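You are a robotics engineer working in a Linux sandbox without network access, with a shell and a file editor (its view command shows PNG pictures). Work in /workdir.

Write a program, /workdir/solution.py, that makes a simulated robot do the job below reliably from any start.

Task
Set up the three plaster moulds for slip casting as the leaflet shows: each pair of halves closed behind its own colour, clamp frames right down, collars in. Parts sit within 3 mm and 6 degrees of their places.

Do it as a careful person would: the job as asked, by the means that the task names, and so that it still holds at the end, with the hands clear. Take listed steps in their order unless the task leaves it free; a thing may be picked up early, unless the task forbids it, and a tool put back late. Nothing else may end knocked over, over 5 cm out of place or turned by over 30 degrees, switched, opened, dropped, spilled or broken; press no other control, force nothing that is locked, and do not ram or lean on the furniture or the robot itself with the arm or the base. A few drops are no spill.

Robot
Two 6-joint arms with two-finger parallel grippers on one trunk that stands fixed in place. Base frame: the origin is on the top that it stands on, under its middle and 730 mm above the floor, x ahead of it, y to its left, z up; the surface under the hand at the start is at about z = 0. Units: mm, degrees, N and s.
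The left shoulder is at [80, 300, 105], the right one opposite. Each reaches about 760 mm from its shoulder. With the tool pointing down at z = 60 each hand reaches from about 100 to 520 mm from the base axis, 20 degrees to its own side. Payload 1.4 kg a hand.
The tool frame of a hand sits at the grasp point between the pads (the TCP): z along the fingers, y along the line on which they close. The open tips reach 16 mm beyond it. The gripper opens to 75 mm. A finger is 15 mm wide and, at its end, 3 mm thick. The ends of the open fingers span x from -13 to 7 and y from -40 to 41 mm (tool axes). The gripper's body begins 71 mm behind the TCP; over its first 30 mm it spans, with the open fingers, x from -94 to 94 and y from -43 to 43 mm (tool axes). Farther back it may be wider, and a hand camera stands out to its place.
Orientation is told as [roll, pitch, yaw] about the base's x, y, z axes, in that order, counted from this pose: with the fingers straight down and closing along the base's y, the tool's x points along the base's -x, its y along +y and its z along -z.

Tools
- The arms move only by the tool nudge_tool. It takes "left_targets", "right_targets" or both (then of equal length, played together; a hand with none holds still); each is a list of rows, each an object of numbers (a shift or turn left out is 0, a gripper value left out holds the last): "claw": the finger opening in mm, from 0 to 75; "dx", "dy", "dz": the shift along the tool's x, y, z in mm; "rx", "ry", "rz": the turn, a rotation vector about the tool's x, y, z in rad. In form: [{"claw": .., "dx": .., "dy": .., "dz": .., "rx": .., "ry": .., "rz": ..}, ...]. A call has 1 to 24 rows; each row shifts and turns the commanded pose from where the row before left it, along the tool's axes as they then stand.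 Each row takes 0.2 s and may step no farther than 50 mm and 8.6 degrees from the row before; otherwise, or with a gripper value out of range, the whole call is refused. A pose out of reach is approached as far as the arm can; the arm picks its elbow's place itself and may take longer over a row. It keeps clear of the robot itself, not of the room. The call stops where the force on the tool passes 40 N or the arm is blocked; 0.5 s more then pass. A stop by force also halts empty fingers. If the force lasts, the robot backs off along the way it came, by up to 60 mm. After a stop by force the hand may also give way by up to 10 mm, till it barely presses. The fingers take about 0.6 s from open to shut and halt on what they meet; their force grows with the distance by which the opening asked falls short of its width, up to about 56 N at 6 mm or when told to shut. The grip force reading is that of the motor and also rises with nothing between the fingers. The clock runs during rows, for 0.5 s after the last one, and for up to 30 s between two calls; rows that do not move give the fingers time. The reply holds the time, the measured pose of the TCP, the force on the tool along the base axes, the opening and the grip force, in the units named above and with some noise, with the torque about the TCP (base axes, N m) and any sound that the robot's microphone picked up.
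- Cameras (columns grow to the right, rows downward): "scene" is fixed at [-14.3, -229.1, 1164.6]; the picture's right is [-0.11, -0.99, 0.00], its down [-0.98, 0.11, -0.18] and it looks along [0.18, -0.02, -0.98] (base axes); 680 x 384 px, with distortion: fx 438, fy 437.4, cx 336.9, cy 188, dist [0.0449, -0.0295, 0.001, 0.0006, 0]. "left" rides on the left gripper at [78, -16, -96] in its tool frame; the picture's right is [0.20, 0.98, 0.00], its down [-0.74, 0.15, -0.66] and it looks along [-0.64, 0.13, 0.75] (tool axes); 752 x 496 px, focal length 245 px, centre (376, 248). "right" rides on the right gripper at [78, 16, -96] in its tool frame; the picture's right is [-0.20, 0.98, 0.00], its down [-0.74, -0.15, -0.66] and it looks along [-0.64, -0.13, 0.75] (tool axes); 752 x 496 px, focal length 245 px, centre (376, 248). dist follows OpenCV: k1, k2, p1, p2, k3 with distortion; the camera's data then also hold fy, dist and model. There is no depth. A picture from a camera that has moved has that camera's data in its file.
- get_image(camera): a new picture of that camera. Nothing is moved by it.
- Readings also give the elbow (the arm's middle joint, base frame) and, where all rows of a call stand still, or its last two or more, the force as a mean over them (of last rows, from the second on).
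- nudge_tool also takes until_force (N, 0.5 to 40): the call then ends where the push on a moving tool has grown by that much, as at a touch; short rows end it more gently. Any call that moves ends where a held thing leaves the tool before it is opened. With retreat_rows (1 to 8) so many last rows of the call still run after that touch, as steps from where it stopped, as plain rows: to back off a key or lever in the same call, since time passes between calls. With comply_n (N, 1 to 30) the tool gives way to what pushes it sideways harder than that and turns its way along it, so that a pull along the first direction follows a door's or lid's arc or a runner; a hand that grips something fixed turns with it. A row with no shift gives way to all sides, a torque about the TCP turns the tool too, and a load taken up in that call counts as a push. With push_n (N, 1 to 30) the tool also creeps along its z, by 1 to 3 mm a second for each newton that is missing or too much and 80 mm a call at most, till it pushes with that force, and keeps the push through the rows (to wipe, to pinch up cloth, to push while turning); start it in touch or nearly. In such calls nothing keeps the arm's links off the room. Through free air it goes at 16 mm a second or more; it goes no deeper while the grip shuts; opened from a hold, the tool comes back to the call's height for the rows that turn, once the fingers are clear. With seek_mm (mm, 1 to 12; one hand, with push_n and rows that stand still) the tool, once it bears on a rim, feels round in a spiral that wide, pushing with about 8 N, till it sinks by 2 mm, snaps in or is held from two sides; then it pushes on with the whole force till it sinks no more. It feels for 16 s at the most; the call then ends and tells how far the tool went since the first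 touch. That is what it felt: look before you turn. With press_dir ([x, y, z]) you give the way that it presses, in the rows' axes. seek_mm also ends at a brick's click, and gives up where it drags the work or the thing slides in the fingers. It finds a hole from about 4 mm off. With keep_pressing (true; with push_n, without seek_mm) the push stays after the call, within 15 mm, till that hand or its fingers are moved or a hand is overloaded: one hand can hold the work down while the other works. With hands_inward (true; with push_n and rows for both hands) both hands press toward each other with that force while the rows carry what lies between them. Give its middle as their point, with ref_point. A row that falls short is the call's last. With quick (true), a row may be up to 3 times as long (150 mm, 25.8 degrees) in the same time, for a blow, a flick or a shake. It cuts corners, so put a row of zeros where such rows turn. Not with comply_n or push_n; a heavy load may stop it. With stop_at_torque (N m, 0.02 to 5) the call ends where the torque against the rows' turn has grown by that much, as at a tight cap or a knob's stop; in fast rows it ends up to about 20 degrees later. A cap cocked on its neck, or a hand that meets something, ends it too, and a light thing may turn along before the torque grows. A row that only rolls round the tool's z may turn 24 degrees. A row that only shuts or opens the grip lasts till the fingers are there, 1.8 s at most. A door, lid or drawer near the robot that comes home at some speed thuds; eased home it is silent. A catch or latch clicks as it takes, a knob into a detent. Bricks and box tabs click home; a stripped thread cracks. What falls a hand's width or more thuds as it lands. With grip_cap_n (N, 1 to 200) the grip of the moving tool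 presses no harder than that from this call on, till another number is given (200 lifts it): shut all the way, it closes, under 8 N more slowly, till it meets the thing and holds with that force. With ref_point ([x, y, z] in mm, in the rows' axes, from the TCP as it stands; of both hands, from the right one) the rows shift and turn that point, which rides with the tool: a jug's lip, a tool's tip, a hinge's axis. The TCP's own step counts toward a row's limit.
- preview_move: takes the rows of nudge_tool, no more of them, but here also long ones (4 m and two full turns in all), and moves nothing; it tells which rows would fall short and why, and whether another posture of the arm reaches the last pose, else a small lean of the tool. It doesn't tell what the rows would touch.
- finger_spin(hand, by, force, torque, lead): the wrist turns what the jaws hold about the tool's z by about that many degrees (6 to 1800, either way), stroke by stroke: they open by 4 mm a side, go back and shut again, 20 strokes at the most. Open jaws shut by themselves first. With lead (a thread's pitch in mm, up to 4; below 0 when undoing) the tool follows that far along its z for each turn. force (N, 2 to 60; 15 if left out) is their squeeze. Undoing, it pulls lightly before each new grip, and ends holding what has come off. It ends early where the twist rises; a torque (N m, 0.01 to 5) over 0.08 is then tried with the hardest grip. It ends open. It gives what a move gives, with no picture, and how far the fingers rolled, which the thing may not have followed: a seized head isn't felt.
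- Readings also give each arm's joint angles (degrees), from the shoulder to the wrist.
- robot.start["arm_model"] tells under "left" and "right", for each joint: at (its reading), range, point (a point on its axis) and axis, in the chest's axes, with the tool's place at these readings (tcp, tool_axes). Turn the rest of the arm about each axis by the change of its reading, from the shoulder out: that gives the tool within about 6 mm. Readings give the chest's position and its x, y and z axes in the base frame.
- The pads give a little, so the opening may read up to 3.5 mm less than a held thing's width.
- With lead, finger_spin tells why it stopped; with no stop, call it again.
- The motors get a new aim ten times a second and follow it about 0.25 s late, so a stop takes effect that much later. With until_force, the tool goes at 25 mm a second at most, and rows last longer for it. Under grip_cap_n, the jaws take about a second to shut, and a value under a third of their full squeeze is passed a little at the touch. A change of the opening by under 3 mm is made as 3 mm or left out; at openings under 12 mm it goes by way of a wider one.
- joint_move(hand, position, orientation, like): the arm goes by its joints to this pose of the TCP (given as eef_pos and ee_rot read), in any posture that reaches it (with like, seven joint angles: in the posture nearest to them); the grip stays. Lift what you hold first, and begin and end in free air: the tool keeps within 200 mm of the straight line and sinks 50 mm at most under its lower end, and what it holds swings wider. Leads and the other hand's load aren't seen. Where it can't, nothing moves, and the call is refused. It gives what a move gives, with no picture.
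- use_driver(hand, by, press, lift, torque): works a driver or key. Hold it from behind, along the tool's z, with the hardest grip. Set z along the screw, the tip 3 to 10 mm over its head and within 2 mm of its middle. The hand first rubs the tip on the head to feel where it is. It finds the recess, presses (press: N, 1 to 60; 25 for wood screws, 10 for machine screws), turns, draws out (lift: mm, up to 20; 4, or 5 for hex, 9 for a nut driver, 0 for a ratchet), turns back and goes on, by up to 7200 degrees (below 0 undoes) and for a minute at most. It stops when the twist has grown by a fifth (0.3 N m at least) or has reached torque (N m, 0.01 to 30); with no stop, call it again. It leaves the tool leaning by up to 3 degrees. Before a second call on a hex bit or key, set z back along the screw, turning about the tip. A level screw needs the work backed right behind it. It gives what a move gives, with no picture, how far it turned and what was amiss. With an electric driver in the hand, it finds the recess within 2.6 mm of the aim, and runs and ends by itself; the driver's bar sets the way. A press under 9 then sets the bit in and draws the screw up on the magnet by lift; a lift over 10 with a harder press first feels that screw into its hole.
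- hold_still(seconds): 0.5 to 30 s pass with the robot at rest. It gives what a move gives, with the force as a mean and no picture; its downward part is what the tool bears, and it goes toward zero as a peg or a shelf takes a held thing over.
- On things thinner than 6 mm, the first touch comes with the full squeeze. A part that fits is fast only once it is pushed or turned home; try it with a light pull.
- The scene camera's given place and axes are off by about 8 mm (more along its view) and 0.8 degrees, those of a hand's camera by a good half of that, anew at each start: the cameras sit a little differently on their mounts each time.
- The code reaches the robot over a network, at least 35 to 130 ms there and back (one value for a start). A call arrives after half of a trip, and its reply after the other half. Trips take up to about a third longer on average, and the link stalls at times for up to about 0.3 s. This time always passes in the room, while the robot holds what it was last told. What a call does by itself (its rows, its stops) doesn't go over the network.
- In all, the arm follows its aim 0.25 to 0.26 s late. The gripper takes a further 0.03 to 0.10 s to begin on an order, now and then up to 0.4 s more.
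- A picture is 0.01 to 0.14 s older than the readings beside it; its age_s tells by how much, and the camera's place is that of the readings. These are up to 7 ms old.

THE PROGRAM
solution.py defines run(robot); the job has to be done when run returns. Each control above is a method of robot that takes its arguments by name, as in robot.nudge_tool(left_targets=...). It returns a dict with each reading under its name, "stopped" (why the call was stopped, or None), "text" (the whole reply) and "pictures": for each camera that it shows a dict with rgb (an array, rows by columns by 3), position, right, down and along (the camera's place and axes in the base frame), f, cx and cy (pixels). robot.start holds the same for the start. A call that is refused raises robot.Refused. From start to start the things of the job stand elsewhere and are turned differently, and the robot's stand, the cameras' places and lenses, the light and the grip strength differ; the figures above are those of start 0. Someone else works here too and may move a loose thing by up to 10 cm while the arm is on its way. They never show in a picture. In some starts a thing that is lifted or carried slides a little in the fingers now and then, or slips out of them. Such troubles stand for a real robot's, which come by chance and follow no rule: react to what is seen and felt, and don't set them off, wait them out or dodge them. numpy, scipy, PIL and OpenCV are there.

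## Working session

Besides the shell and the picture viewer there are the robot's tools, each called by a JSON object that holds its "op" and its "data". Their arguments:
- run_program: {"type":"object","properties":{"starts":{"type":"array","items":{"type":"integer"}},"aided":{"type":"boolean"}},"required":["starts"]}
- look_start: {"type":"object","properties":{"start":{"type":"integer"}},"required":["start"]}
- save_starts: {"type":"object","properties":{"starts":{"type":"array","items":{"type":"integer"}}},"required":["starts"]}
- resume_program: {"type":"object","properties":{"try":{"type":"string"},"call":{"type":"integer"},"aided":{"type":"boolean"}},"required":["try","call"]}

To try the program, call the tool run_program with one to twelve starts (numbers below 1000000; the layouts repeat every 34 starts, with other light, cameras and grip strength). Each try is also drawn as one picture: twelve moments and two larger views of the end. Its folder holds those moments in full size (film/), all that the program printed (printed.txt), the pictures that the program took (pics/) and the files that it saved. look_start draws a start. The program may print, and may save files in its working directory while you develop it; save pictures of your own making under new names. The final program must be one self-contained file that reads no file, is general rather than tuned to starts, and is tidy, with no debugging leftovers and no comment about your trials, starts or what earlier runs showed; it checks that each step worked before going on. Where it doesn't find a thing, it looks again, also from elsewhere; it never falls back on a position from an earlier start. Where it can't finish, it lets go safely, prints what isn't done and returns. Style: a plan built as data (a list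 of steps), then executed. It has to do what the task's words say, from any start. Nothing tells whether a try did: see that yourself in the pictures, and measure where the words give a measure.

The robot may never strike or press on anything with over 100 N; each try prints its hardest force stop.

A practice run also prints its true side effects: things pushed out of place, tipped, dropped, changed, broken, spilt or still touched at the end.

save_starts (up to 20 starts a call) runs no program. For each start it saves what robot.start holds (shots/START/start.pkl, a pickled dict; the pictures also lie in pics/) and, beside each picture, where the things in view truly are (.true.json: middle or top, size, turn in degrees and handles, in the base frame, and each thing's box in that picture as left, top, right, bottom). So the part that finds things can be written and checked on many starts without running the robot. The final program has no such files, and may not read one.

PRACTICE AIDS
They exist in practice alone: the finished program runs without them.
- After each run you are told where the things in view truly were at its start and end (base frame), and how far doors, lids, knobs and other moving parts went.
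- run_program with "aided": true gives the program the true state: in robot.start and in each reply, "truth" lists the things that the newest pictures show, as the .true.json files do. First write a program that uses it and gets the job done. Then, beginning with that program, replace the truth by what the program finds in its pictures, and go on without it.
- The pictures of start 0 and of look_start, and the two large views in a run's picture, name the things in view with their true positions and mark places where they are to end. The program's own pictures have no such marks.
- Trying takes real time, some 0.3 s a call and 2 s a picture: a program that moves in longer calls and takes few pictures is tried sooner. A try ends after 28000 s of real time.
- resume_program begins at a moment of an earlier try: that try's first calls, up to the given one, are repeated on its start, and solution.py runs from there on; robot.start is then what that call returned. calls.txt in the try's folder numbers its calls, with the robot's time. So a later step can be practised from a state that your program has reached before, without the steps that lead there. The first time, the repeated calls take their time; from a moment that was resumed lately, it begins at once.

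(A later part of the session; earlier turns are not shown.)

```bash
cd /workdir && cat src/g_plan.py src/h_steps.py
```

```text
# ---------------------------------------------------------------- grips, obstacles and routes

BITE = np.array([0, 0, 10.0])     # the point between the fingertips that a grip is aimed by (tool axes)


def surface(solids, spacing):
    """Points that cover the surfaces of convex solids."""
    points = []
    for corners in solids:
        for a, b, c in corners[ConvexHull(corners).simplices]:
            count = math.ceil(2 * max(norm(a - b), norm(a - c), norm(b - c)) / spacing)
            i, j = np.triu_indices(count + 1)
            points.append(a + np.outer(i / count, b - a) + np.outer(1 - j / count, c - a))
    points = np.vstack([*solids, *points])
    firsts = np.unique(np.round(points / spacing), axis=0, return_index=True)[1]
    return np.unique(np.vstack([*solids, points[firsts]]), axis=0)


@functools.cache
def hand_points(opening):
    """Points on the fingers, the gripper's body, its motor and its camera (tool axes)."""
    solids = gripper_solids(opening)
    body = [box((-88, 11), (-48, 48), (-106, -68)), box((8, 93), (-30, 30), (-125, -81)),
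            drum([(36, -215), (36, -106)], 8) - 45 * X]
    return np.vstack([surface(solids[0:10:5], 5), surface(solids[1:5] + solids[6:10], 13), surface(body, 20)])


@functools.cache
def shape_points(shape):
    return surface(shape.corners, 9)


FETCH = 2.0                       # the cost of a grip that will do to fetch a thing, but not to fit it


@dataclass(eq=False)
class Grip:
    pose: np.ndarray          # the tool in the thing's axes
    width: float
    cost: float

    @property
    def opening(self):
        return self.width + 15


def grip_at(point, lean, flip, width, cost=0.0, across=Y, up=Z):
    """The fingers close across one of the thing's axes; the hand comes from another and leans about the first."""
    turn = np.column_stack([np.cross(across, up), across, up]) @ turns(1, lean * DEG) @ TOOL_DOWN
    turn = turn @ turns(2, flip * math.pi)
    return Grip(pose(np.asarray(point, float) - turn @ BITE, turn), width, cost)


def half_grips(height):
    found, step = [], height - SHOULDER
    for lean, flip in itertools.product(range(-180, 180, 10), (0, 1)):
        if abs(lean) <= 50:
            found += [grip_at((x, 0, step - 8), lean, flip, 56, cost) for x, cost in ((-14, 0), (-19, 0.2))]
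        if abs(lean) >= 40:
            found.append(grip_at((-14 + 3 * np.sign(lean), 0, step - 9), lean, flip, 56, 0.1))
        if abs(lean) in (0, 30, 50, 60, 90, 120, 140):
            cost = 0.6 if 50 <= abs(lean) <= 60 else FETCH
            found.append(grip_at((-12.5 + np.sign(lean), 0, height - 10), lean, flip, 50, cost))
    for side, flip, lean in itertools.product((-1, 1), (0, 1), range(-40, 41, 20)):
        found.append(grip_at((-12.5, 17 * side, height - 11), lean, flip, 25, FETCH, -X))
        found += [grip_at((x, 19 * side, height / 2), lean, flip, height, FETCH, Z, up)
                  for x, up in ((-11, X), (-15, -X)) if height < 60]
    return found + [grip_at((-14, 22 * side, step - 9), lean * side, side < 0, 30, FETCH, -X)
                    for side in (-1, 1) for lean in (42, 46, 50, 70, 90)]


@functools.cache
def grips(shape):
    top, leans = shape.outline[:, 2].max(), range(-40, 41, 10)
    if shape in PAIR_SHAPES.values():
        return [grip_at((0, 0, top - 10), lean, flip, 50, across=-X) for lean in leans for flip in (0, 1)]
    if shape in HALF_SHAPES.values():
        return half_grips(top)
    width, heights, middle, offsets = {FOOT_SHAPE: (56, (15, 18), 7, (-17, 17)),
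                                       FRAME_SHAPE: (58, (9.5, 13), 8, (-17, 17)),
                                       COLLAR_SHAPE: (42, (17, 20), 14, ())}[shape]
    found = [grip_at((0, 0, height + abs(lean) / 12), lean, 0, width, cost)
             for lean in leans for height, cost in zip(heights, (0, 0.8))]
    found += [grip_at((x, 0, heights[0] + abs(lean) / 12 - 2), lean, 0, width, FETCH)
              for lean in range(-60, 61, 15) for x in offsets]
    steep = [side * lean for side in (-1, 1) for lean in (45, 50, 70, 90, 110, 130, 135, 140, 160)] + [180]
    return found + [grip_at((0, 0, heights[0] if abs(lean) < 60 else middle), lean, 0, width, 0.5) for lean in steep]


def overhang(grip, shape, below):
    """How far the fingers stand out over a half's parting face, below some height."""
    points = apply(grip.pose, hand_points(grip.width))
    return points[points[:, 2] < below, 0].max(initial=-99)


def raster(solids, step, heights):
    """Raises a height map to the tops of convex solids."""
    for corners in solids:
        planes = ConvexHull(corners).equations
        low = np.maximum((corners.min(0)[:2] - CORNER) // step, 0).astype(int)
        high = np.minimum((corners.max(0)[:2] - CORNER) // step + 2, heights.shape).astype(int)
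        if (high > low).all():
            cells = CORNER + step * (low + np.moveaxis(np.indices(high - low), 0, -1))
            slope = np.where(np.abs(planes[:, 2]) < 1e-4, 1e-4, planes[:, 2])
            levels = -(cells @ planes[:, :2].T + planes[:, 3] - 0.5) / slope
            top, bottom = levels[..., slope > 0].min(-1), levels[..., slope < 0].max(-1)
            patch = heights[low[0]:high[0], low[1]:high[1]]
            np.maximum(patch, np.where(top >= bottom, top, 0), out=patch)
    return heights


class Terrain:
    """Height maps of what the hand has to keep clear of, each with a wider margin than the one before."""
    STEP, MARGINS, COSTS = 2.0, (0, 2, 6, 12), (np.inf, 9.0, 3.0, 0.6, 0.0)
    TIGHT = 3.0                       # the highest of these costs that a grip is planned with

    def __init__(self, sight, without=(), resting_arm=None):
        def heights(solids):
            return raster(solids, self.STEP, np.zeros(EXTENT * int(CELL / self.STEP), np.float32))

        def placed(things):
            return [apply(thing.pose, corners) for thing in things for corners in thing.shape.corners]

        things = [thing for thing in sight.world.things if thing not in without and not thing.absent]
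        floors = [thing for thing in things if thing.shape in (BOARD_SHAPE, BED_SHAPE)]
        self.floor = heights(placed(floors) + [base_solids(arm.linkage)[1] for arm in sight.world.arms])
        self.parts = heights(placed(set(things) - set(floors) - {sight.leaflet}))
        fixed = placed([sight.leaflet]) + TRUNK + [base_solids(arm.linkage)[0] for arm in sight.world.arms]
        if resting_arm:
            fixed += robot_solids(resting_arm.linkage, resting_arm.q)
            fixed.append(apply(sight.world.tool(resting_arm), box((-95, 95), (-65, 65), (-130, 16))))
        fixed = grown(heights(fixed), 4)
        cloth = cv2.resize(sight.cloth, self.floor.shape[::-1], interpolation=cv2.INTER_NEAREST)
        self.maps = []
        for margin in self.MARGINS:
            solid = np.maximum(grown(np.maximum(self.parts, fixed), margin // 2), grown(cloth, min(6, 2 * margin - 12)))
            self.maps.append(np.maximum(grown(self.floor, 1) + 0.5 + margin / 8, solid + margin * (solid > 0)))
        self.wide = grown(self.maps[1], 18)

    def at(self, heights, points):
        cells = np.clip((points[..., :2] - CORNER) / self.STEP + 0.5, 0, np.array(heights.shape) - 1).astype(int)
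        return heights[cells[..., 0], cells[..., 1]]

    def cost(self, tools, points):
        """For each pose of the tool, the cost of how near the points (tool axes) come to anything."""
        there = points @ tools[:, :3, :3].transpose(0, 2, 1) + tools[:, None, :3, 3]
        return np.take(self.COSTS, sum((there[..., 2] > self.at(heights, there)).all(1) for heights in self.maps))

    def spares_arm(self, linkage, postures):
        """Whether the forearm stays clear in each posture."""
        points = linkage.chain(postures)[0]
        there = np.linspace(points[:, 1], points[:, 2], 7, axis=1)
        return (there[..., 2] - 38 > self.at(self.wide, there)).all(1)


def grown(heights, cells):
    return cv2.dilate(heights, disc(cells)) if cells >= 0 else cv2.erode(heights, disc(-cells))


def upward(tools):
    """The way that comes nearest to straight up and still runs along the pads."""
    closing = tools[..., :3, 1]
    return unit(Z - closing * closing[..., 2:])


def raised(tools, by):
    higher = tools.copy()
    higher[..., :3, 3] += upward(tools) * by
    return higher


def reading(world, arm, tools):
    """About the postures in which the arm truly takes these poses."""
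    offsets, _, stand = world.errors[arm.hand][:3]
    return arm.linkage.solve(pose(arm.linkage.base) @ inv(stepped(pose(arm.linkage.base), stand)) @ tools) - offsets


def headroom(world, arm, postures, points):
    """In each posture, how far the points (tool axes) are read to stay from the trunk and from the arms' stands."""
    tools = arm.linkage.tool(postures)
    there, gaps = points @ tools[:, :3, :3].transpose(0, 2, 1) + tools[:, None, :3, 3], []
    for base, plate in [(0 * X, 0), *((other.linkage.base, 80) for other in world.arms)]:
        x, y, z = np.moveaxis(there - base, -1, 0)
        gaps.append(np.sqrt(x ** 2 + y ** 2 + np.maximum(0, z - 122) ** 2) - 18)
        gaps.append(np.sqrt(x ** 2 + np.maximum(0, np.abs(y) - plate) ** 2 + np.maximum(0, z - 24) ** 2))
    return np.min(gaps, (0, 2))


def shunning(arm, tools):
    """The cost of poses like those that did not work out."""
    return sum(2.5 * (((tools[:, :3, :3] * tool[:3, :3]).sum((1, 2)) > 1 + 2 * math.cos(13 * DEG))
                      & (np.linalg.norm(tools[:, :3, 3] - tool[:3, 3], axis=1) < 15)) for tool in arm.shunned)


def reach_cost(world, arm, tools, rise):
    """How awkward it is for an arm to take these poses and to rise from them."""
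    low, high = reading(world, arm, tools), reading(world, arm, raised(tools, rise))
    room = np.minimum(arm.linkage.room(low), arm.linkage.room(high) + 2 * DEG) / DEG
    with np.errstate(invalid="ignore"):
        cost = (1 + tools[..., 2, 2]) * 5 + np.maximum(0, 12 - room) / 6 + np.maximum(0, 2 - low[..., 2] / (20 * DEG))
        return np.where(room > 4, cost, np.inf)


@dataclass
class Move:
    """One pick and the placement that follows it."""
    arm: Arm
    grip: Grip
    twin: np.ndarray          # which of the thing's like sides the grip is counted from
    goal: np.ndarray          # where the thing ends, counted from that side
    final: bool
    cost: float


@dataclass
class Holds:
    """The ways to hold a thing at a place."""
    place: np.ndarray
    costs: np.ndarray         # by arm, side and grip
    vetted: set = field(default_factory=set)


class Router:
    """Finds the cheapest chain of grips that takes a thing to a goal, setting it down on the way if need be."""
    RELAY = 4.0

    def __init__(self, sight, thing, risk):
        self.sight, self.world, self.thing, self.shape, self.risk = sight, sight.world, thing, thing.shape, risk
        self.terrain, self.grips = Terrain(sight, thing.members), grips(thing.shape)
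        self.twins = thing.shape.twins[::2 if len(thing.shape.twins) > 4 else 1]
        self.sides = self.twins[:, None] @ np.array([grip.pose for grip in self.grips])
        self.rise = 30 + self.shape.radius / 2
        points = apply(thing.pose, shape_points(thing.shape))
        sunk = np.clip((self.terrain.at(self.terrain.floor, points) - points[:, 2]).max() - 0.5, 0, 8)
        self.first = Holds(thing.pose, self.costs(shifted(thing.pose, sunk * Z), self.terrain))
        self.stops = None

    def reach(self, places, open_=True):
        """Costs by place, arm, side and grip, as far as the arms' reach goes."""
        tools = places[:, None, None] @ self.sides
        own = np.array([grip.cost for grip in self.grips])
        costs = np.full((len(places), 2) + self.sides.shape[:2], np.inf)
        for i, arm in enumerate(self.world.arms):
            near = (tools[..., 2, 2] < -0.45) & (np.linalg.norm(tools[..., :3, 3] - arm.linkage.base, axis=-1) < 640)
            costs[:, i][near & open_] = reach_cost(self.world, arm, tools[near & open_], self.rise)
        return costs + own / 2

    def costs(self, place, terrain, least=15):
        """Costs by arm, side and grip of holding the thing at a place, with some headroom at least."""
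        costs = self.reach(place[None])[0]
        for g in np.flatnonzero(np.isfinite(costs).any((0, 1))):
            tools, points = place @ self.sides[:, g], hand_points(self.grips[g].opening)
            nearness = np.maximum(terrain.cost(tools, points), terrain.cost(raised(tools, 25), points))
            costs[:, :, g] += np.where(nearness > terrain.TIGHT, np.inf, nearness)
        for own, arm in zip(costs, self.world.arms):
            open_ = np.isfinite(own)
            tools = place @ self.sides[open_]
            postures = reading(self.world, arm, tools)
            gaps = headroom(self.world, arm, postures, hand_points(70)[::3])
            own[open_] += np.where(terrain.spares_arm(arm.linkage, postures) & (gaps > least),
                                   np.maximum(0, 70 - gaps) / 8 + shunning(arm, tools), np.inf)
        return costs

    def lay_out_stops(self):
        """Poses in which the thing could be set down on free, level ground: as it lies now, or more upright."""
        terrain, shape = self.terrain, self.shape
        spots = np.column_stack([GRID[::7, ::7].reshape(-1, 2), np.zeros(GRID[::7, ::7].size // 2)])
        depth = on_board(self.sight.board.pose, spots)
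        spots[:, 2] = BOARD * (depth > 0)
        taken = grown(np.maximum(terrain.floor, terrain.maps[1] - 2), int(shape.radius / 2) + 6)
        spots = spots[(terrain.at(taken, spots) < spots[:, 2] + 1.5) & (np.abs(depth) > shape.radius) & (depth > -130)
                      & (spots[:, 0] > 90) & (np.hypot(spots[:, 0], spots[:, 1]) > 170)
                      & np.all([np.linalg.norm(spots - arm.linkage.base, axis=1) > 160 for arm in self.world.arms], 0)]
        now, stops, table = shape.up(self.thing.pose), [], []
        for up in (up for up in shape.ups + shape.tumbles if up[2] > now[2] + 0.1 or (self.twins[:, :3, :3] @ up @ now).max() > 0.96):
            for yaw in range(0, 360 // len(self.twins) if abs(up[2]) > 0.99 else 360, 20):
                place = resting(shape, up, yaw * DEG)
                lowest = [[(hand_points(grip.width) @ tool[2, :3]).min() + tool[2, 3] for grip, tool in zip(self.grips, side)]
                          for side in place @ self.sides]
                stops.append(np.array([shifted(place, spot) for spot in spots]).reshape(-1, 4, 4))
                table.append(self.reach(stops[-1], np.array(lowest) > 0.8).min(2).reshape(-1, 2 * len(self.grips)))
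        self.stops, self.table, self.checked = np.vstack(stops), np.vstack(table), {}
        self.detours = np.linalg.norm(self.stops[:, :2, 3] - self.thing.pose[:2, 3], axis=1) / 1000

    def vet(self, holds, hold):
        """Adds the risk of meeting the robot's own body to a hold's cost, once; tells whether there is any."""
        i, g = divmod(hold, len(self.grips))
        index = i, holds.costs[i, :, g].argmin(), g
        if index in holds.vetted:
            return False
        holds.vetted.add(index)
        risk = self.risk(self.world.arms[i], holds.place @ self.sides[index[1:]], self.grips[g].opening)
        holds.costs[index] += risk
        return risk > 0

    def cheapest(self, last):
        """The cheapest chain of holds and stops, and its cost."""
        start, end = self.first.costs.min(1).ravel(), last.costs.min(1).ravel()
        if (start + end).min() <= start.min() + end.min() + self.RELAY:
            return [int((start + end).argmin())], (start + end).min()
        if self.stops is None:
            self.lay_out_stops()
        return self.search(start, end)

    def route(self, last):
        """The first move of the cheapest chain that ends with one of these holds; None if there is none."""
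        while True:
            chain, cost = self.cheapest(last)
            if not np.isfinite(cost):
                return None
            if not (self.vet(self.first, chain[0]) or self.vet(last, chain[-1])):
                break
        i, g = divmod(chain[0], len(self.grips))
        end = last if len(chain) == 1 else self.checked[chain[1]]
        return Move(self.world.arms[i], self.grips[g], self.twins[self.first.costs[i, :, g].argmin()],
                    end.place @ self.twins[end.costs[i, :, g].argmin()], len(chain) == 1, float(cost))

    def stop(self, index):
        return Holds(self.stops[index], self.costs(self.stops[index], self.terrain, 65))

    def refuge(self, move, away=0):
        """The nearest good place, so far away at least, to set the thing down from a move's grip; or None."""
        self.lay_out_stops()
        i, g = self.world.arms.index(move.arm), self.grips.index(move.grip)
        estimates, best = self.table[:, i * len(self.grips) + g] + 3 * self.detours, (np.inf, None)
        estimates[self.detours < away / 1000] = np.inf
        for stop in np.argsort(estimates)[:40]:
            if estimates[stop] >= best[0]:
                break
            costs = self.stop(stop).costs[i, :, g] + 3 * self.detours[stop]
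            if costs.min() < best[0]:
                best = costs.min(), self.stops[stop] @ self.twins[costs.argmin()]
        return best[1]

    def removal(self):
        """A move that takes the thing out of the way; None if there is none."""
        move = self.route(self.first)
        place = move and self.refuge(move, 70)
        return None if place is None else replace(move, goal=place, final=False)

    def search(self, start, end):
        """The cheapest chain of grips and stops; a stop is checked for obstacles once a chain passes it."""
        while True:
            holds, rests = [start], []
            for _ in range(4 if len(self.stops) else 0):
                rests.append((holds[-1] + self.table).min(1) + self.detours + self.RELAY)
                holds.append((rests[-1][:, None] + self.table).min(0))
            totals = np.array(holds) + end
            count, grip = np.unravel_index(totals.argmin(), totals.shape)
            chain = [int(grip)]
            for level in reversed(range(count)):
                stop = int((rests[level] + self.table[:, chain[0]]).argmin())
                chain = [int((holds[level] + self.table[stop]).argmin()), stop] + chain
            fresh = set(chain[1::2]) - set(self.checked)
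            if not fresh or not np.isfinite(totals.min()):
                return chain, totals.min()
            for stop in fresh:
                self.checked[stop] = self.stop(stop)
                self.table[stop] = self.checked[stop].costs.min(1).ravel()


def aloft(linkage, q, height, inward=1.0):
    """A posture like q, but with the hand at least so high; it leans outward as far as that needs."""
    tool, swing = linkage.tool(q), turns(2, q[0])
    place = tool[:3, 3] + Z * max(0, height - tool[2, 3])
    out = (place - linkage.base) @ swing[:, 0]
    tries = [pose(place - swing[:, 0] * (out - min(out, max(170, out * inward)) + nearer),
                  rot(-swing[:, 1] * lean * DEG) @ tool[:3, :3])
             for nearer in (0, 40, 80, 130) for lean in (0, 5, 10, 15, 20, 25, 30, 40, 55, 70)]
    postures = linkage.solve(np.array(tries))
    return postures[np.argmax(linkage.room(postures) > 3 * DEG)]


def transits(world, terrain, arm, goal, points, lowest=0):
    """Paths to the goal posture that are safe for the points (tool axes); the low and clear ones come first."""
    linkage, error = arm.linkage, inv(arm.linkage.tool(arm.link)) @ world.tool(arm)
    ways, tight = itertools.product((1.0, 0.6), (0, 70, 95, 120, 145, 170, 200, 230, 270)), []
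    for inward, height in sorted(ways, key=lambda way: way[1] < lowest):
        path = [aloft(linkage, q, height, inward) for q in (arm.link, goal) if height] + [goal]
        if inward < 1:
            path = [aloft(linkage, arm.link, height), *path[:-1], aloft(linkage, goal, height), goal]
        knots = [arm.link, *path]
        postures = np.vstack([np.linspace(a, b, 2 + int(np.abs(b - a).max() / (3 * DEG))) for a, b in zip(knots, knots[1:])])
        if (linkage.room(postures) > 0).all() and terrain.spares_arm(linkage, postures).all():
            tools = linkage.tool(postures) @ error
            ends = np.minimum(*(np.linalg.norm(tools[:, :3, 3] - tools[i, :3, 3], axis=1) for i in (0, -1)))
            tools[:, 2, 3] -= np.clip(ends / 4 - 2, -2, 12)
            costs = terrain.cost(tools, points)
            cost = np.where(ends < 25, np.minimum(costs, 0.1 * np.isfinite(costs) + 2 * np.isinf(costs)), costs).max()
            if cost <= 0.1:
                yield path
            elif np.isfinite(cost):
                tight.append((cost, path))
    yield from (path for _, path in sorted(tight, key=lambda option: option[0]))


def lookout(linkage, swing, out, height, lean, roll):
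    """A posture high over the table; swing and roll count toward the arm's own side."""
    side = np.sign(linkage.base[1])
    turn = turns(2, side * swing * DEG)
    q = linkage.solve(pose(linkage.base + turn @ (out, 0, height), turn @ turns(1, -lean * DEG) @ TOOL_DOWN))
    return np.r_[q[:5], side * roll * DEG]


def viewpoints(world, terrain, spot, count, arms):
    """Arms and postures from which a hand camera sees a spot well, each from another side."""
    options = []
    for arm in arms:
        family = np.array([lookout(arm.linkage, swing, out, *level, roll) for swing, out, level, roll in itertools.product(
            range(-105, 106, 15), (170, 230, 290, 350, 410), ((200, 14), (160, 8), (160, 25)), range(-110, 111, 55))])
        family = family[arm.linkage.room(family) > 3 * DEG]
        tools = arm.linkage.tool(family + world.errors[arm.hand][0])
        rays = spot - (tools @ arm.mount)[:, :3, 3]
        own = (rays[:, None] @ tools[:, :3, :3])[:, 0]
        good = (np.abs(np.arctan2(-own[:, 0], own[:, 2]) - 21 * DEG) < 9 * DEG) & (np.abs(own[:, 1]) < 0.4 * own[:, 2])
        if good.any():
            good[good] = (terrain.cost(tools[good] - 15 * np.outer(np.eye(4)[2], np.eye(4)[3]), hand_points(75)) == 0) \
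                & terrain.spares_arm(arm.linkage, family[good])
        options += [(arm, q, ray) for q, ray in zip(family[good], rays[good])]
    chosen = []
    while options and len(chosen) < count:
        options.sort(key=lambda o: norm(o[2]) - 250 * min([angle(o[2], c[2]) for c in chosen] + [0.7]))
        chosen.append(options.pop(0))
    return [(arm, q) for arm, q, _ in chosen]


# ---------------------------------------------------------------- the plan

@dataclass(frozen=True)
class Step:
    """One part to be put in its place on the bed; without a part, a last look at a mould."""
    stage: str
    colour: str
    shape: Shape = None
    height: float = 0.0       # of its place over the bed's underside
    fits: str = ""            # the earlier stage that it is lined up with
    follows: float = 1.0      # how far it follows that part, rather than the bed
    turned: bool = False
    depth: float = 0.0        # how far it sinks into or over what takes it
    play: float = np.inf      # how far it can lie to the side in there
    slide: float = 0.0        # how far it is slid along the bed
    gap: float = 0.0          # and how much of that way is left for when the pair is closed

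    @property
    def place(self):
        return pose((POCKETS[self.colour], 0, self.height), turns(2, math.pi * self.turned))

    @property
    def pairs(self):
        return self.shape in PAIR_SHAPES.values()

    def __str__(self):
        return f"{self.stage} of the {self.colour} mould"


def leaflet_steps():
    """The leaflet's steps in their order; within each, the three moulds may be served in any order."""
    base = FLOOR + FOOT
    return [
        [Step("foot", c, FOOT_SHAPE, FLOOR, depth=6, play=1) for c in POCKETS],
        [Step("left half", c, HALF_SHAPES[c], base, "foot", 0.5, slide=8, gap=0.9) for c in POCKETS],
        [Step("right half", c, HALF_SHAPES[c], base, "left half", turned=True, slide=9, gap=2.4) for c in POCKETS],
        [Step("closed pair", c, PAIR_SHAPES[c], base, "foot", 0.5) for c in POCKETS],
        [Step("frame", c, FRAME_SHAPE, base + HEIGHTS[c] - SHOULDER, "closed pair", depth=SHOULDER, play=0.75)
         for c in POCKETS],
        [Step("collar", c, COLLAR_SHAPE, base + HEIGHTS[c] - SPIGOT, "closed pair", depth=SPIGOT, play=1)
         for c in POCKETS],
        [Step("check", c) for c in POCKETS],
    ]


def ending(router, step, goal, mould):
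    """The ways to hold the part as it goes into its place; mould holds the parts already there."""
    terrain = Terrain(router.sight, [*router.thing.members, *mould])
    ways = (-step.gap, 0, 0), (-step.gap - step.slide, 0, step.depth)
    costs = np.maximum(*(router.costs(goal @ pose(way), terrain) for way in ways))
    top = step.shape.outline[:, 2].max()
    for g, grip in enumerate(router.grips):
        lean = angle(grip.pose[:3, 2], -Z)
        costs[:, :, g] += np.inf if lean > 41 * DEG or grip.cost >= FETCH else (lean / (25 * DEG)) ** 2
        if step.turned:
            beside, above = overhang(grip, step.shape, top - SHOULDER + 1), overhang(grip, step.shape, top)
            costs[:, :, g] += np.inf if beside > 4.5 else 1.5 * max(0, beside + 1.5) + (above > -1)
    return Holds(goal, costs)
```

```bash
cd /workdir && cat src/i_hands.py
```

```text
# ---------------------------------------------------------------- picking and placing

class Trouble(Exception):
    """A move did not go as meant."""


class NoWay(Trouble):
    """A move was not begun, since something is in the way."""


SURVEY = [(0, 300, 205, 14, 0), (0, 170, 200, 14, 0), (45, 170, 200, 14, 0), (90, 170, 200, 14, 0),
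          (45, 280, 205, 14, 0), (45, 260, 205, 14, 110), (-10, 280, 205, 14, 70), (-40, 280, 205, 14, 0),
          (-45, 170, 200, 14, 0), (-90, 170, 200, 14, 0), (-45, 230, 205, 14, -110)]
PARKED = (45, 270, 205, 14, 0)
SQUEEZES = (30, 56)
AT_BITE = pose(BITE)


def slack(across, height, tilt, yaw):
    return np.array([across, across, height, tilt * DEG, tilt * DEG, yaw * DEG])


class Load:
    """A thing in the fingers. It may swing between the pads and now and then slides, but stays flat against them."""
    DISTRUST = 6                      # picture after picture has the same faults

    def __init__(self, thing, move, held):
        self.thing, self.move, self.pose, thing.absent = thing, move, held, True
        self.doubt, self.origin = self.play(1), thing.pose @ move.twin
        self.misses = 0               # how often in a row it did not show as it should

    def about_bite(self, doubt):
        arm = lever(self.pose[:3, 3] - BITE)
        return arm @ doubt @ arm.T

    def play(self, scale):
        return self.about_bite(spread((scale, 0.4, scale), (0.5, 1.5 * scale, 0.5)))

    def follow(self, view, things):
        """Mends its pose in the tool's axes by a picture."""
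        shape, axes, seen = self.thing.shape, in_axes(view.mount), inv(view.mount) @ self.pose
        near, own = in_front(view, shape, view.camera @ seen, things), axes @ self.doubt @ axes.T
        fit = fit_shape(view, shape, seen, (seen, self.DISTRUST * np.linalg.inv(own)), near, (3, 2, 2))
        if fit.support < 0.72:
            slid = max((track(view, shape, seen, axes @ self.play(scale) @ axes.T, near) for scale in (1.5, 4)),
                       key=lambda f: f.support)
            if slid.support > max(0.55, 1.25 * fit.support):
                fit, own = slid, axes @ self.play(1.5) @ axes.T
                log("== SLID", show(offset(self.pose, view.mount @ fit.seen)))  #DEV
        log("load", round(fit.support, 2), show(offset(self.pose, view.mount @ fit.seen)))  #DEV
        self.misses = 0 if fit.support > 0.5 else self.misses + 1
        if not self.misses:
            self.pose = view.mount @ fit.seen
            self.doubt = axes.T @ np.linalg.inv(np.linalg.inv(own) + fit.info / self.DISTRUST) @ axes
        self.doubt = self.doubt + self.about_bite(spread((0.07, 0.04, 0.07), (0.07, 0.7, 0.07)))


class Hands:
    """Moves the arms, one at a time, by what their cameras see."""

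    def __init__(self, robot):
        self.arms = [Arm(robot, hand) for hand in HANDS]
        self.world = World(self.arms)
        self.sight = Sight(robot, self.world)
        self.arm = self.load = self.aimed = None

    def go(self, path, **options):
        stopped = drive({self.arm: path}, **options)
        if self.load and self.arm.opening < self.load.move.grip.width - 9:
            thing, thing.pose = self.load.thing, self.world.tool(self.arm) @ self.load.pose
            self.load = self.aimed = None
            thing.lose()
            raise Trouble(f"the {thing.shape.name} slipped out")
        if stopped:
            raise Trouble(f"the {self.arm.hand} arm was stopped: {stopped}")

    def travel(self, goal, **options):
        """Takes the working arm to a posture, around whatever is in the way."""
        arm, other = sorted(self.arms, key=lambda arm: arm is not self.arm)
        points = hand_points(round(arm.opening / 5) * 5)
        if self.load:
            points = np.vstack([points, apply(self.load.pose, shape_points(self.load.thing.shape))])
        paths = transits(self.world, Terrain(self.sight, (), other), arm, goal, points, 0 if self.load else 120)
        path = next((path for path in paths if "would meet" not in arm.preview(path, options.get("claw"))), None)
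        if path is None:
            raise NoWay("there is no free way")
        log("travel", arm.hand, [arm.linkage.tool(q)[:3, 3].round() for q in path])  #DEV
        self.go([q for q in path for _ in range(2)], stride=32 if self.load else 45, **options)

    def over(self, arm, tool, height):
        """A posture so high over a pose of the tool: straight over it, if the wrist allows."""
        high = raised(tool, height)
        q = self.world.posture(arm, high)
        if arm.linkage.room(q) < 3 * DEG or norm(offset(self.world.tool(arm, q), high)) > 1:
            q = aloft(arm.linkage, self.world.posture(arm, tool), high[2, 3])
        return q

    def permits(self, arm, tool, opening):
        """Whether the robot would take the parked arm down to a pose."""
        top = self.over(arm, tool, 65)
        path = [aloft(arm.linkage, q, 200, inward) for q, inward in ((arm.aim, 0), (top, 0), (top, 1))]
        path += [top, *(self.world.posture(arm, raised(tool, height)) for height in (25, 0))]
        return "short" not in arm.preview(path, opening)

    def risk(self, arm, tool, opening):
        """The cost of a pose at which the robot would balk, or nearly, for coming too close to its own body."""
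        if headroom(self.world, arm, reading(self.world, arm, tool[None]), hand_points(opening))[0] > 100:
            return 0
        for known, risk in arm.risks:
            if (np.abs(offset(known, tool)) < slack(2, 2, 2, 2)).all():
                return risk
        self.use(None)
        stand = min([0 * X, *(other.linkage.base for other in self.arms)], key=lambda base: norm(base - tool[:3, 3]))
        nearer = shifted(tool, 5 * unit((stand - tool[:3, 3]) * (1, 1, 0)) - 4 * Z)
        risk = np.inf if not self.permits(arm, tool, opening) else 0 if self.permits(arm, nearer, opening) else 6
        log("== risk", arm.hand, tool[:3, 3].round(), tool[:3, 2].round(1), risk)  #DEV
        arm.risks.append((tool, risk))
        return risk

    def use(self, arm):
        """Makes an arm the working one, and parks the other."""
        if self.arm not in (None, arm):
            self.travel(lookout(self.arm.linkage, *PARKED), claw=75)
        self.arm = arm

    def survey(self):
        """Both cameras look over their halves of the table, and visit its middle at different times."""
        views = []
        for stands in zip(SURVEY, SURVEY[:1] + SURVEY[:0:-1]):
            paths = {arm: [lookout(arm.linkage, *stand)] for arm, stand in zip(self.arms, stands)}
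            if not views:
                for arm, path in paths.items():
                    path.insert(0, np.r_[arm.q[0], path[0][1:5], arm.q[5]])
            drive(paths, claw=75, rest=2)
            views += [self.sight.snap(arm) for arm in self.arms]
        drive({arm: [lookout(arm.linkage, *PARKED)] for arm in self.arms})
        return views

    def views_of(self, spot, count, *first):
        """Looks at a spot from several sides, one by one."""
        stands = viewpoints(self.world, Terrain(self.sight), spot, count, [self.arm] if self.load else self.arms)
        for arm, q in sorted(stands, key=lambda stand: stand[0] is not self.arm):
            with contextlib.suppress(NoWay):
                self.use(arm)
                self.travel(q, claw=None if self.load else 75, rest=2)
                yield self.look(*first)

    def look(self, *first):
        """Takes a picture with the working hand; gives it with the fits of the things in it."""
        view, hiders = self.sight.snap(self.arm), []
        if self.load:
            self.load.follow(view, self.world.things)
            hiders = [(self.load.thing.shape, inv(view.mount) @ self.load.pose)]
        for bed in self.world.things:
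            if bed.shape is BED_SHAPE and any(thing is bed or thing.rides_on(bed) for thing in first):
                self.world.loosen(bed, self.sight.sway(bed))
        fits = self.sight.follow(view, first, hiders)
        for shape, seen in hiders:
            view.free &= ~view.painted(shape.corners, seen, 3)
        if self.load and self.load.misses == 3:
            raise Trouble(f"what the fingers hold does not look like the {self.load.thing.shape.name}")
        return view, fits

    @property
    def frame(self):
        """What the hand is steered by: its load, or else the point between its fingertips."""
        return self.load.pose if self.load else AT_BITE

    def error(self, goal):
        return offset(self.world.tool(self.arm) @ self.frame, goal)

    def height(self, goal):
        return -self.error(goal)[2]

    def steer(self, goal, within, drag=0.0, stride=12, rest=3, **options):
        """A short, straight move to the goal. With a drag, the wrist aims that far past it, to overcome friction."""
        tool = self.world.tool(self.arm)
        q, start = self.world.posture(self.arm, goal, self.frame, within), tool @ self.frame
        if self.arm.linkage.room(q) < -2 * DEG or np.abs(q - self.arm.q).max() > 45 * DEG:
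            raise Trouble("the goal is out of reach")
        slopes = lever(start[:3, 3] - tool[:3, 3]) @ self.arm.linkage.jacobian(q)
        q[3:] += np.linalg.solve(slopes[[0, 1, 5], 3:], drag * unit((goal - start)[:3, 3] * (1, 1, 0)))
        path = [q]
        if norm(goal[:3, 3] - start[:3, 3]) > 30:
            path.insert(0, self.world.posture(self.arm, stepped(start, offset(start, goal) / 2), self.frame))
        log("steer", show(offset(start, goal)), ((q - self.arm.link) / DEG).round(2), drag or "")  #DEV
        self.go(path, stride=stride, rest=rest, **options)

    def align(self, goal, within, watched, tries=4):
        """Steers and looks until the hand is at the goal, which is worked out anew after each look."""
        for _ in range(tries):
            if (np.abs(self.error(goal())) < within).all():
                break
            self.steer(goal(), within)
            self.look(*watched)
        log("aligned", show(self.error(goal())))  #DEV
        return (np.abs(self.error(goal())) < 2.5 * within).all()

    def rise(self, by, **options):
        """Draws the hand up along its pads, as far as the wrist allows."""
        tool = self.world.tool(self.arm)
        path = [self.world.posture(self.arm, raised(tool, height)) for height in np.linspace(0, by, 5)[1:]]
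        path = [q for q in path if self.arm.linkage.room(q) > DEG and np.abs(q - self.arm.q).max() < 45 * DEG]
        if len(path) < 4:
            path.append(aloft(self.arm.linkage, path[-1] if path else self.arm.link, tool[2, 3] + by))
        self.go(path, stride=15, **options)

    def back_off(self):
        """Draws the hand up from wherever a move went wrong, and shuns the pose that it was making for."""
        if self.aimed is not None:
            self.arm.shunned.append(self.aimed)
            self.aimed = None
        with contextlib.suppress(Trouble):
            if self.arm and self.world.tool(self.arm)[2, 3] < 150:
                self.rise(45)

    def confirm(self, whole, doubt):
        """Looks whether a thing is still there, though it may have been shifted by so much."""
        for thing in whole.members:
            self.world.loosen(thing, doubt)
        view, fits = self.look(*whole.members)
        for thing in set(whole.members) & set(fits):
            fit, near = fits[thing], in_front(view, thing.shape, thing.pose, set(self.world.things) - {thing})
            log("confirm", fit.support, view.likeness(thing.shape, fit, near))  #DEV
            if (fit.support < 0.35 and fit.length > 100 if thing.shape is BED_SHAPE
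                    else fit.support < 0.45 or view.likeness(thing.shape, fit, near) < 0.1):
                thing.lose()
                self.aimed = None
                raise Trouble(f"the {thing.shape.name} is not where it was")

    def straddle(self, thing, move):
        """Brings the open fingers down on both sides of a thing."""
        def goal(height=0.0):
            return raised(thing.pose @ move.twin @ move.grip.pose, height) @ AT_BITE

        def clear():
            return ((apply(thing.pose, thing.shape.outline) - goal()[:3, 3]) @ upward(goal())).max() + 10

        self.aimed, paired = goal() @ inv(AT_BITE), len(thing.shape.parts) > 1
        self.travel(self.over(self.arm, self.aimed, clear() + 45), claw=move.grip.opening, rest=2)
        self.confirm(thing, spread((4, 4, 0.2), (0.2, 0.2, 4)) / (1 + 5 * paired))
        self.steer(goal(clear() + 6), None, stride=20)
        self.confirm(thing, spread((1.5, 1.5, 0.2), (0.2, 0.2, 1.5)) / (1 + 5 * paired))
        if not self.align(lambda: goal(clear() + 6), slack(2.5, 6, 3, 3), thing.members, 3):
            raise Trouble(f"the fingers can't be brought over the {thing.shape.name}")
        self.steer(goal(1), None)
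        self.confirm(thing, spread((1, 1, 0.2), (0.2, 0.2, 1)) / (1 + 5 * paired))
        if not self.align(goal, slack(0.9, 2, 2, 1.2) if paired else slack(1.4, 1.6, 3, 2.5), thing.members, 3):
            raise Trouble(f"the fingers don't get down beside the {thing.shape.name}")

    def grasp(self, thing, move):
        """Takes hold of a thing and gives its pose in the tool's axes; None if the fingers don't close to its width."""
        self.use(move.arm)
        self.straddle(thing, move)
        grip = move.grip
        bite, meant = inv(thing.pose @ move.twin) @ self.world.tool(self.arm) @ AT_BITE, grip.pose @ AT_BITE
        across = meant[:3, 1].round()
        bite = shifted(bite, across * (across @ (meant - bite)[:3, 3]))
        for squeeze in SQUEEZES:
            self.go([self.arm.link], claw=0, rest=4, free=False, grip_cap_n=squeeze)
            excess = self.arm.opening - grip.width
            log("closed", self.arm.opening, show(in_axes(meant) @ offset(meant, bite)))  #DEV
            if -6 < excess < (0.3 if grip.width > 40 else 4.5):
                if excess < 0.3:
                    bite[:3, :3] = aligning(bite[:3, 1], across) @ bite[:3, :3]
                return AT_BITE @ inv(bite)
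        self.let_go(grip)
        return None

    def lift(self):
        self.rise(28, rest=2)
        self.look()

    def let_go(self, grip):
        self.load = None
        self.go([], free=False)
        self.go([self.arm.link], claw=grip.opening, rest=3, free=False)

    def release(self, place, doubt, base=None):
        """Opens the fingers, draws back and looks whether the thing has come to rest where it should."""
        thing, tool = self.load.thing, self.world.tool(self.arm)
        self.world.put(thing, place, doubt, base)
        self.let_go(self.load.move.grip)
        self.rise(apply(thing.pose, thing.shape.outline)[:, 2].max() - apply(tool, BITE)[2] + 25, rest=2)
        self.aimed = None
        self.confirm(thing, spread(0.1, 0.1))

    def bring(self, goal, height):
        """Carries the load to some height over the goal."""
        self.aimed = goal @ inv(self.frame)
        self.travel(self.world.posture(self.arm, shifted(goal, height * Z), self.frame), rest=2)

    def press(self, goal, watched, drag=0.0):
        """Aims the load at a goal that it may not get to; the arm's own give makes the push."""
        self.steer(goal, slack(0.5, 1, 2.5, 1), drag, stride=5, free=False)
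        self.look(*watched)

    def set_down(self, goal):
        """Stands the load on level ground."""
        self.bring(goal, 22)
        self.look()
        self.align(lambda: shifted(goal, 7 * Z), slack(5, 3, 2, 6), (), 2)
        goal = shifted(goal, -self.error(goal)[:3] * (1, 1, 0))
        for push in (2.5, 5):
            self.press(shifted(goal, -push * Z), ())
            if self.height(goal) < 1.2:
                break
        thing = self.load.thing
        self.release(self.world.tool(self.arm) @ self.load.pose, spread((1.5, 1.5, 2), 2.5))
        self.world.put(thing, *self.sight.seat(thing.shape, thing.pose))

    def lay_down(self):
        """Lowers the load where it is, until it touches, and lets it go."""
        held = self.world.tool(self.arm) @ self.load.pose
        drops = np.linspace(0, apply(held, self.load.thing.shape.outline)[:, 2].min() + 10, 6)[1:]
        drive({self.arm: [self.world.posture(self.arm, shifted(held, -drop * Z), self.frame) for drop in drops]},
              free=False, until_force=10)
        self.let_go(self.load.move.grip)
        self.rise(70)

    def arc(self):
        """The load's step as the shoulder alone lowers it by a millimetre, and the shoulder's turn for that."""
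        arm = self.world.tool(self.arm)[:3, :3] @ self.frame[:3, 3]
        slope = lever(arm) @ self.arm.linkage.jacobian(self.arm.q)[:, 1]
        return slope / -slope[2], 1 / -slope[2]

    def poise(self, goal, watched, tilt, highest):
        """Holds the load a little over the goal, just where the shoulder alone would lower it there."""
        def over():
            height = self.height(goal())
            return stepped(goal(), -self.arc()[0] * (height if 1.5 < height < highest else (1.5 + highest) / 2))

        self.align(over, slack(0.55, 1.4, tilt, 0.8), watched, 5)

    def dip(self, by, watched):
        """Lowers the load by the shoulder alone: the other joints stay at rest, so that it does not stray."""
        q = self.arm.link
        q[1] += by * self.arc()[1]
        log("dip", round(by, 1))  #DEV
        self.go([q], stride=4, rest=2, free=False)
        self.look(*watched)

    def land(self, goal, within, watched):
        """Stands the load on its foot; where it comes down too far off, lifts it and tries again."""
        for attempt in range(5):
            log("landing", attempt, show(in_axes(goal()) @ self.error(goal())))  #DEV
            if (np.abs(self.error(goal())) < slack(within, 1.3, 2.5, 1.5) * (1 + max(0, attempt - 1) / 4)).all():
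                return
            if attempt < 4:
                self.poise(goal, watched, 1.5, 4.5)
                self.dip(self.height(goal()) + 2.5, watched)
                if self.height(goal()) > 1.2:
                    self.dip(self.height(goal()) + 4, watched)
        raise Trouble(f"the {self.load.thing.shape.name} does not come down in its place")

    def sink(self, goal, depth, watched):
        """Lowers the load step by step. On the rim it is dragged toward its goal; further down it is pushed harder."""
        self.dip(self.height(goal()) - depth + 5.5, watched)
        before, stuck = depth - 1.5, 0
        for _ in range(10):
            height = self.height(goal())
            stuck, before = stuck + 1 if height > before - 1 else 0, height
            log("sinking", stuck, show(self.error(goal())))  #DEV
            if height < 1 + 0.8 * stuck and height < depth / 2:
                return True
            if stuck > 2:
                break
            if height > depth - 3:
                self.press(goal() @ pose((height - 3 - 2 * stuck) * Z), watched, 2 * stuck)
            else:
                self.press(goal() @ pose((max(height - 8, -2.5) - 3 * stuck) * Z), watched)
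        return False

    def insert(self, goal, depth, watched, tries):
        """Lowers the load into or over what takes it.

        Where it lands on the rim, tries again nearer to the camera and farther off, as distance is what shows least.
        """
        bed, far = watched[0], unit(self.world.camera(self.arm)[:3, 2] @ goal()[:3, :3] * (1, 1, 0))
        for aside in [0 * far, -1.3 * far, 1.3 * far, 0 * far, -2.3 * far][:tries]:
            self.poise(lambda: goal() @ pose(aside + depth * Z), watched, 2, 6)
            if any(part.misses > 1 for part in watched if len(part.shape.parts) > 1):
                break
            on_bed = inv(bed.pose) @ goal() @ pose(aside)
            if self.sink(lambda: bed.pose @ on_bed, depth, watched):
                return True
        return False
```

```bash
cd /workdir && for s in 156 162; do echo "#### $s"; grep "==" runs/020_start$s/log.txt | cut -c1-190 | grep -v "== risk" | tail -42 | uniq -c; done
```

```text
#### 156
      1 == RESULT foot of the green mould [-0.1 -0.5 -0.9 0.5 -0.1 -0.4] []
      1 == SCENE missing []
      1 == DO left half of the blue mould left True 0.40 [311. 349.  44.] 10 56
      1 == RESULT left half of the blue mould [-0.7 -0.5 1.2 0.3 -0.0 -0.1] []
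      1 == DO left half of the red mould right True 0.60 [ 316. -273.   32.] 10 56
      1 == TROUBLE the red half slipped out
      1 == LOST red half [380. -30.  86.]
      1 == SCENE missing []
      1 == SEEN foot of the red mould [0.5 0.4 -1.0 0.3 0.1 -0.0] [0.93, 0.93]
      1 == DO left half of the green mould left True 0.20 [345. 256.  38.] 0 56
      1 == RESULT left half of the green mould [-0.8 -0.1 0.5 0.3 -0.2 -0.3] []
      1 == DO left half of the red mould left False 8.20 [ 64. 151.  23.] 20 25
      1 == TROUBLE the red half is not where it was
      1 == LOST red half [ 64. 151.  23.]
      1 == SCENE missing []
      1 == DO left half of the red mould right False 7.00 [120. 160.  23.] 20 25
      1 == SLID [2.1 0.7 0.0 -0.5 2.3 0.5]
      1 == DO left half of the red mould left True 0.30 [228. 142.  32.] 10 56
      1 == RESULT left half of the red mould [-0.5 0.3 0.3 0.2 -0.3 -0.6] []
      1 == DO right half of the red mould right False 12.60 [ 436. -101.   24.] 100 56
      1 == DO right half of the red mould right False 8.30 [397. -83.  23.] 50 56
      1 == DO right half of the red mould right True 1.30 [367. -85.  32.] 10 56
      1 == RESULT right half of the red mould [2.3 0.4 0.1 0.3 0.1 -0.3] ['[-0.5 -0.1 0.0 0.4 0.1 -0.7]']
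      1 == DO right half of the green mould right False 10.70 [ 272. -452.   34.] 20 25
      1 == TROUBLE the green half slipped out
      1 == LOST green half [ 301. -307.   67.]
      1 == SCENE missing []
      1 == DO right half of the green mould right True 5.30 [ 295. -354.   38.] 0 56
      1 == RESULT right half of the green mould [1.2 -0.3 0.7 0.2 -0.1 -0.2] ['[-1.8 -0.2 -0.2 0.5 0.1 -0.2]']
     12 == TROUBLE there is no way to do the right half of the blue mould
      1 == END cpu 154.78
#### 162
      1 == SCENE missing ['frame']
      1 == DO foot of the red mould left True 0.00 [251. 247.  21.] 0 56
      1 == RESULT foot of the red mould [-0.3 -0.8 -0.7 0.3 -0.1 -0.2] []
      1 == DO foot of the blue mould left True 0.00 [204. 476.  20.] 0 56
      1 == RESULT foot of the blue mould [-0.4 -0.7 -0.7 0.2 0.1 -0.2] []
      1 == DO foot of the green mould left True 0.10 [ 149. -147.   17.] 0 56
      1 == SLID [-1.0 0.2 -3.4 -0.1 0.5 0.0]
      1 == RESULT foot of the green mould [0.4 -0.4 -0.8 0.5 -0.0 0.1] []
      1 == DO left half of the blue mould left True 0.10 [374. 484.  45.] 0 56
      1 == RESULT left half of the blue mould [-1.0 0.1 1.6 0.2 -0.2 -0.7] []
      1 == DO left half of the red mould left True 0.30 [337. 324.  33.] 10 56
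      1 == RESULT left half of the red mould [-1.6 -0.4 -0.0 -0.3 -0.2 0.3] []
      1 == DO left half of the green mould left True 0.00 [336. 381.  39.] 0 56
      1 == RESULT left half of the green mould [-0.4 -0.5 0.4 0.4 0.6 0.1] []
      1 == DO right half of the blue mould right True 2.20 [ 361. -143.   44.] 10 56
      1 == SLID [-1.3 -0.4 -2.1 0.4 0.0 -0.1]
      1 == SLID [-0.1 0.4 1.9 -0.4 -1.1 -0.0]
      1 == RESULT right half of the blue mould [2.0 -0.1 0.1 0.1 -0.4 -0.6] ['[-3.0 -0.4 -0.7 0.5 -0.2 -1.3]']
      1 == DO right half of the red mould right False 10.40 [ 154. -251.   29.] 40 56
      1 == TROUBLE the red half slipped out
      1 == LOST red half [ 141. -230.   65.]
      1 == SCENE missing []
      1 == DO right half of the green mould right True 5.00 [ 355. -249.   39.] 0 56
      1 == RESULT right half of the green mould [1.9 -0.7 1.1 -0.1 -0.1 0.1] ['[0.3 -0.8 0.2 0.2 0.1 -0.2]']
     12 == TROUBLE there is no way to do the right half of the red mould
      1 == END cpu 124.91
```

```bash
cd /workdir && cat common.py && cat t_why.py && cat x_dev.py && cat t_plan.py
```

```text
exec(open('/workdir/dev.py').read())
def mk(name):
    if 'half' in name: return HALF_SHAPES[{'short':'red','mediu':'green','tall ':'blue'}[name[:5]]]
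    return {'casting bed':BED_SHAPE,'mould foot':FOOT_SHAPE,'clamp frame':FRAME_SHAPE,'pouring collar':COLLAR_SHAPE,'mould parts board':BOARD_SHAPE}.get(name)
def tpose(t,s):
    c=s.centre.copy()
    if 'half' in t['name']: c[0]=-12.5
    R=rot(Z*(t['yaw']+(180 if 'half' in t['name'] else 90 if 'board' in t['name'] else 0))*DEG)
    return pose(np.array(t['centre'])-R@c,R)
class Stub:
    def __init__(s,start): s.start=start
def survey_run(r):
    d=pickle.load(open(r+'/log.pkl','rb'));st=d['start'];st['pictures']={h:loadpic(f'{r}/pics/000_{h}.png') for h in HANDS}
    fs=sorted(glob.glob(r+'/pics/*t.png'))[2:]
    return Stub(st),list(zip(fs,d['log']))
BYNAME={x.name:x for x in [*WANTED,BOARD_SHAPE,LEAFLET_SHAPE,*PAIR_SHAPES.values()]}
class Replay:
    def __init__(s,run):
        s.r=r=glob.glob(f'/workdir/runs/{run}*')[0];s.d=d=pickle.load(open(r+'/log.pkl','rb'));st=d['start'];st['pictures']={h:loadpic(f'{r}/pics/000_{h}.png') for h in HANDS}
        s.arms=[Arm(Stub(st),h) for h in HANDS];s.V={v['n']:v for v in d['views']}
        s.fs=[f for f in sorted(glob.glob(r+'/pics/*t.png'),key=lambda f:int(os.path.basename(f).split('_')[0])) if not os.path.basename(f).startswith('000')]
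    def scene(s,k):
        sc=s.d['scenes'][k];W=World(s.arms);W.errors={h:e.copy() for h,e in sc['errors'].items()};S=Sight(None,W);W.covariance*=0.02
        for n,T in sc['things']: W.add(BYNAME[n],T,spread(1,1))
        S.board,S.leaflet=W.things[:2];S.cloth=s.d['scenes'][0]['H'];return W,S
    def view(s,n,opening=75):
        v=s.V[n];a=s.arms[HANDS.index(v['hand'])];a.q,a.lash,a.opening=v['q'],v['lash'],opening;w=View(a,loadpic(s.fs[n]));w.camera=v['camera'];w.n=n;return w
def desc(shape,T): return '%s(%d,%d,%d up%s)'%(shape.name,*apply(T,shape.centre),T[2,:3].round(2))
exec(open('t_plan.py').read().split("if __name__=='__main__':\n    for f")[0])
def why(S,t,keep=None):
    W=S.world;r=Router(S,t);R=r.reach(t.pose[None],r.picks)[0];print(desc(t),'yaw',round(math.degrees(math.atan2(t.pose[1,1],t.pose[0,1]))))
    rows=[]
    for i,k,g in np.argwhere(np.isfinite(R)):
        T=t.pose@r.picks[k,g];P=hand_points(r.grips[g].width+SLACK);X_=apply(T,P);pen=r.terrain.at(r.terrain.maps[0],X_)-X_[:,2];w=pen.argmax()
        rows.append((round(float(pen[w])),int((pen>0).sum()),HANDS[i],int(k),round(angle(r.grips[g].pose[:3,2],-Z)/DEG),round(float(R[i,k,g]),1),P[w].round().tolist(),X_[w].round().tolist(),bool(r.terrain.spares_arm(W.arms[i].linkage,W.arms[i].linkage.solve(T[None]))[0])))
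    for x in sorted(rows)[:4]: print('   ',x)
    return r
if __name__=='__main__':
  for a in sys.argv[1:]:
    st,x,y=map(int,a.split(','));W,S=scene(pickle.load(open(f'scenes/{st}.pkl','rb')))
    t=min(W.things[2:],key=lambda t:norm(t.centre[:2]-(x,y)));print(st,'leaflet',S.leaflet.pose[:3,3]);why(S,t)
import pickle as _pk, time as _tm, traceback as _tb
_L=dict(f=None,views=[],n=0,scenes=[],drives=[],cap=globals().get('CAP',1750))
def show(e): return '['+' '.join('%.1f'%v for v in np.asarray(e)*[1,1,1,57.3,57.3,57.3])+']'
def log(*a):
    if _L['f']: 
        with np.printoptions(precision=2,suppress=True,linewidth=200): print(*['%.2f'%x if isinstance(x,float) else x for x in a],file=_L['f'],flush=True)
def log_drive(paths,count,r):
    import re
    t=' | '.join(l for l in r.get('text','').splitlines() if l.strip() and not re.match(r'(left_|right_|clock|chest|left joints|right joints)',l))
    if r['clock']>_L.get('cap',1e9): raise RuntimeError('clock cap')
    for a in paths:
        log('  drive',a.hand[0],count,'t%.1f'%r['clock'],'F',np.round(a.force).astype(int),'w%.1f'%a.opening,'behind',(a.behind/DEG).round(1),'h',a.heading.astype(int),t[:400] if t!=_L.get('t') else '');_L['t']=t
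        _L['drives'].append(dict(hand=a.hand,q=a.q,behind=a.behind,aim=a.aim.copy(),friction=a.friction.copy(),heading=a.heading,text=r.get('text'),clock=r['clock']))
def note_view(v,r=None):
    v.n=_L['n'];_L['n']+=1
    if r and r.get('truth'): _L.setdefault('truth',{})[v.n]=r['truth']
def log_view(v,fits,hiders):
    if not _L['f']: return
    _L['views'].append(dict(n=v.n,hand=v.hand,q=v.q,lash=v.lash,camera=v.camera,mount=v.mount,fits=[(t.shape.name,f.seen,f.support,f.length,inv(v.camera)@t.pose) for t,f in fits.items()],load=[(s.name,T) for s,T in hiders]))
    if v.n>21: log('look',v.n,' '.join('%s:%d'%(t.shape.name.replace(' half','')[:5],100*f.support) for t,f in list(fits.items())[:7]))
def log_scene(job,say=1):
    _L['scenes'].append(dict(n=_L['n'],things=[(t.shape.name,t.pose) for t in job.world.things if not t.absent],H=job.sight.cloth if say else None,errors={k:v.copy() for k,v in job.world.errors.items()}))
    if say: log('== SCENE missing',[s.name for s in job.sight.missing()])
_run=globals().get('run')
def run(robot):
    _L['f']=open('log.txt','w');t0=_tm.process_time()
    try: _run(robot)
    except Exception: log('== CRASH',_tb.format_exc());print('CRASH')
    finally:
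        log('== END cpu',_tm.process_time()-t0);_pk.dump(dict(views=_L['views'],scenes=_L['scenes'],drives=_L['drives'],truth=_L.get('truth'),start={k:v for k,v in robot.start.items() if k!='pictures'}),open('log.pkl','wb'))
# t_plan.py part nparts: dry-runs the planner on all logged survey scenes (robot's own check taken as headroom > 40)
import sys
exec(open('common.py').read())
def scenes():
    B={}
    for f in sorted(glob.glob('runs/0[12]*/log.pkl')):
        r=f.split('/')[1]
        if r<'016' or r.startswith('019'): continue
        B[int(r.split('start')[1])%34]=r
    return B
def dry(W,S,verbose=False):
    bed=[t for t in W.things if t.shape is BED_SHAPE][0];done={};out=[]
    risk=lambda arm,tool,op:0 if headroom(W,arm,reading(W,arm,tool[None]),hand_points(op))[0]>40 else np.inf
    for stage in leaflet_steps()[:-1]:
        todo=list(stage)
        while todo:
            opts=[];routers={}
            for st in todo:
                mould=[p for s,p in done.items() if s.colour==st.colour]
                for t in [Couple(st.shape,mould[1:3])] if st.pairs else W.things:
                    if t.shape is st.shape and t not in done.values():
                        r=routers.get(t) or Router(S,t,risk);routers[t]=r
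                        m=r.route(ending(r,st,bed.pose@st.place,mould))
                        if m: opts.append((m.cost,st,t,m,mould))
            if not opts: out.append('FAIL:%s %s'%([str(s) for s in todo],[(desc(t.shape,t.pose),np.isfinite(r.first.costs).any()) for t,r in routers.items()]));return out
            c,st,t,m,mould=min(opts,key=lambda o:o[0]);txt=''
            for k in range(5):
                txt+='%s%d%s'%(m.arm.hand[0],round(angle(m.grip.pose[:3,2],-Z)/DEG),'*'*(m.grip.cost>=FETCH))
                if st.pairs: break
                t.pose=m.goal
                if m.final: break
                r=Router(S,t,risk);m=r.route(ending(r,st,bed.pose@st.place,mould))
            out.append('%s:%.0f'%(txt,c));todo.remove(st)
            if not st.pairs: done[st]=t
        out.append('|')
    return out
if __name__=='__main__':
  for k,r in sorted(scenes().items())[int(sys.argv[1])::int(sys.argv[2])]:
    t0=time.time();R=Replay(r);W,S=R.scene(next((i for i,s in enumerate(R.d['scenes']) if len(s['things'])==18),0));o=dry(W,S);print(k,'%.0fs'%(time.time()-t0),' '.join(o),flush=True)
```

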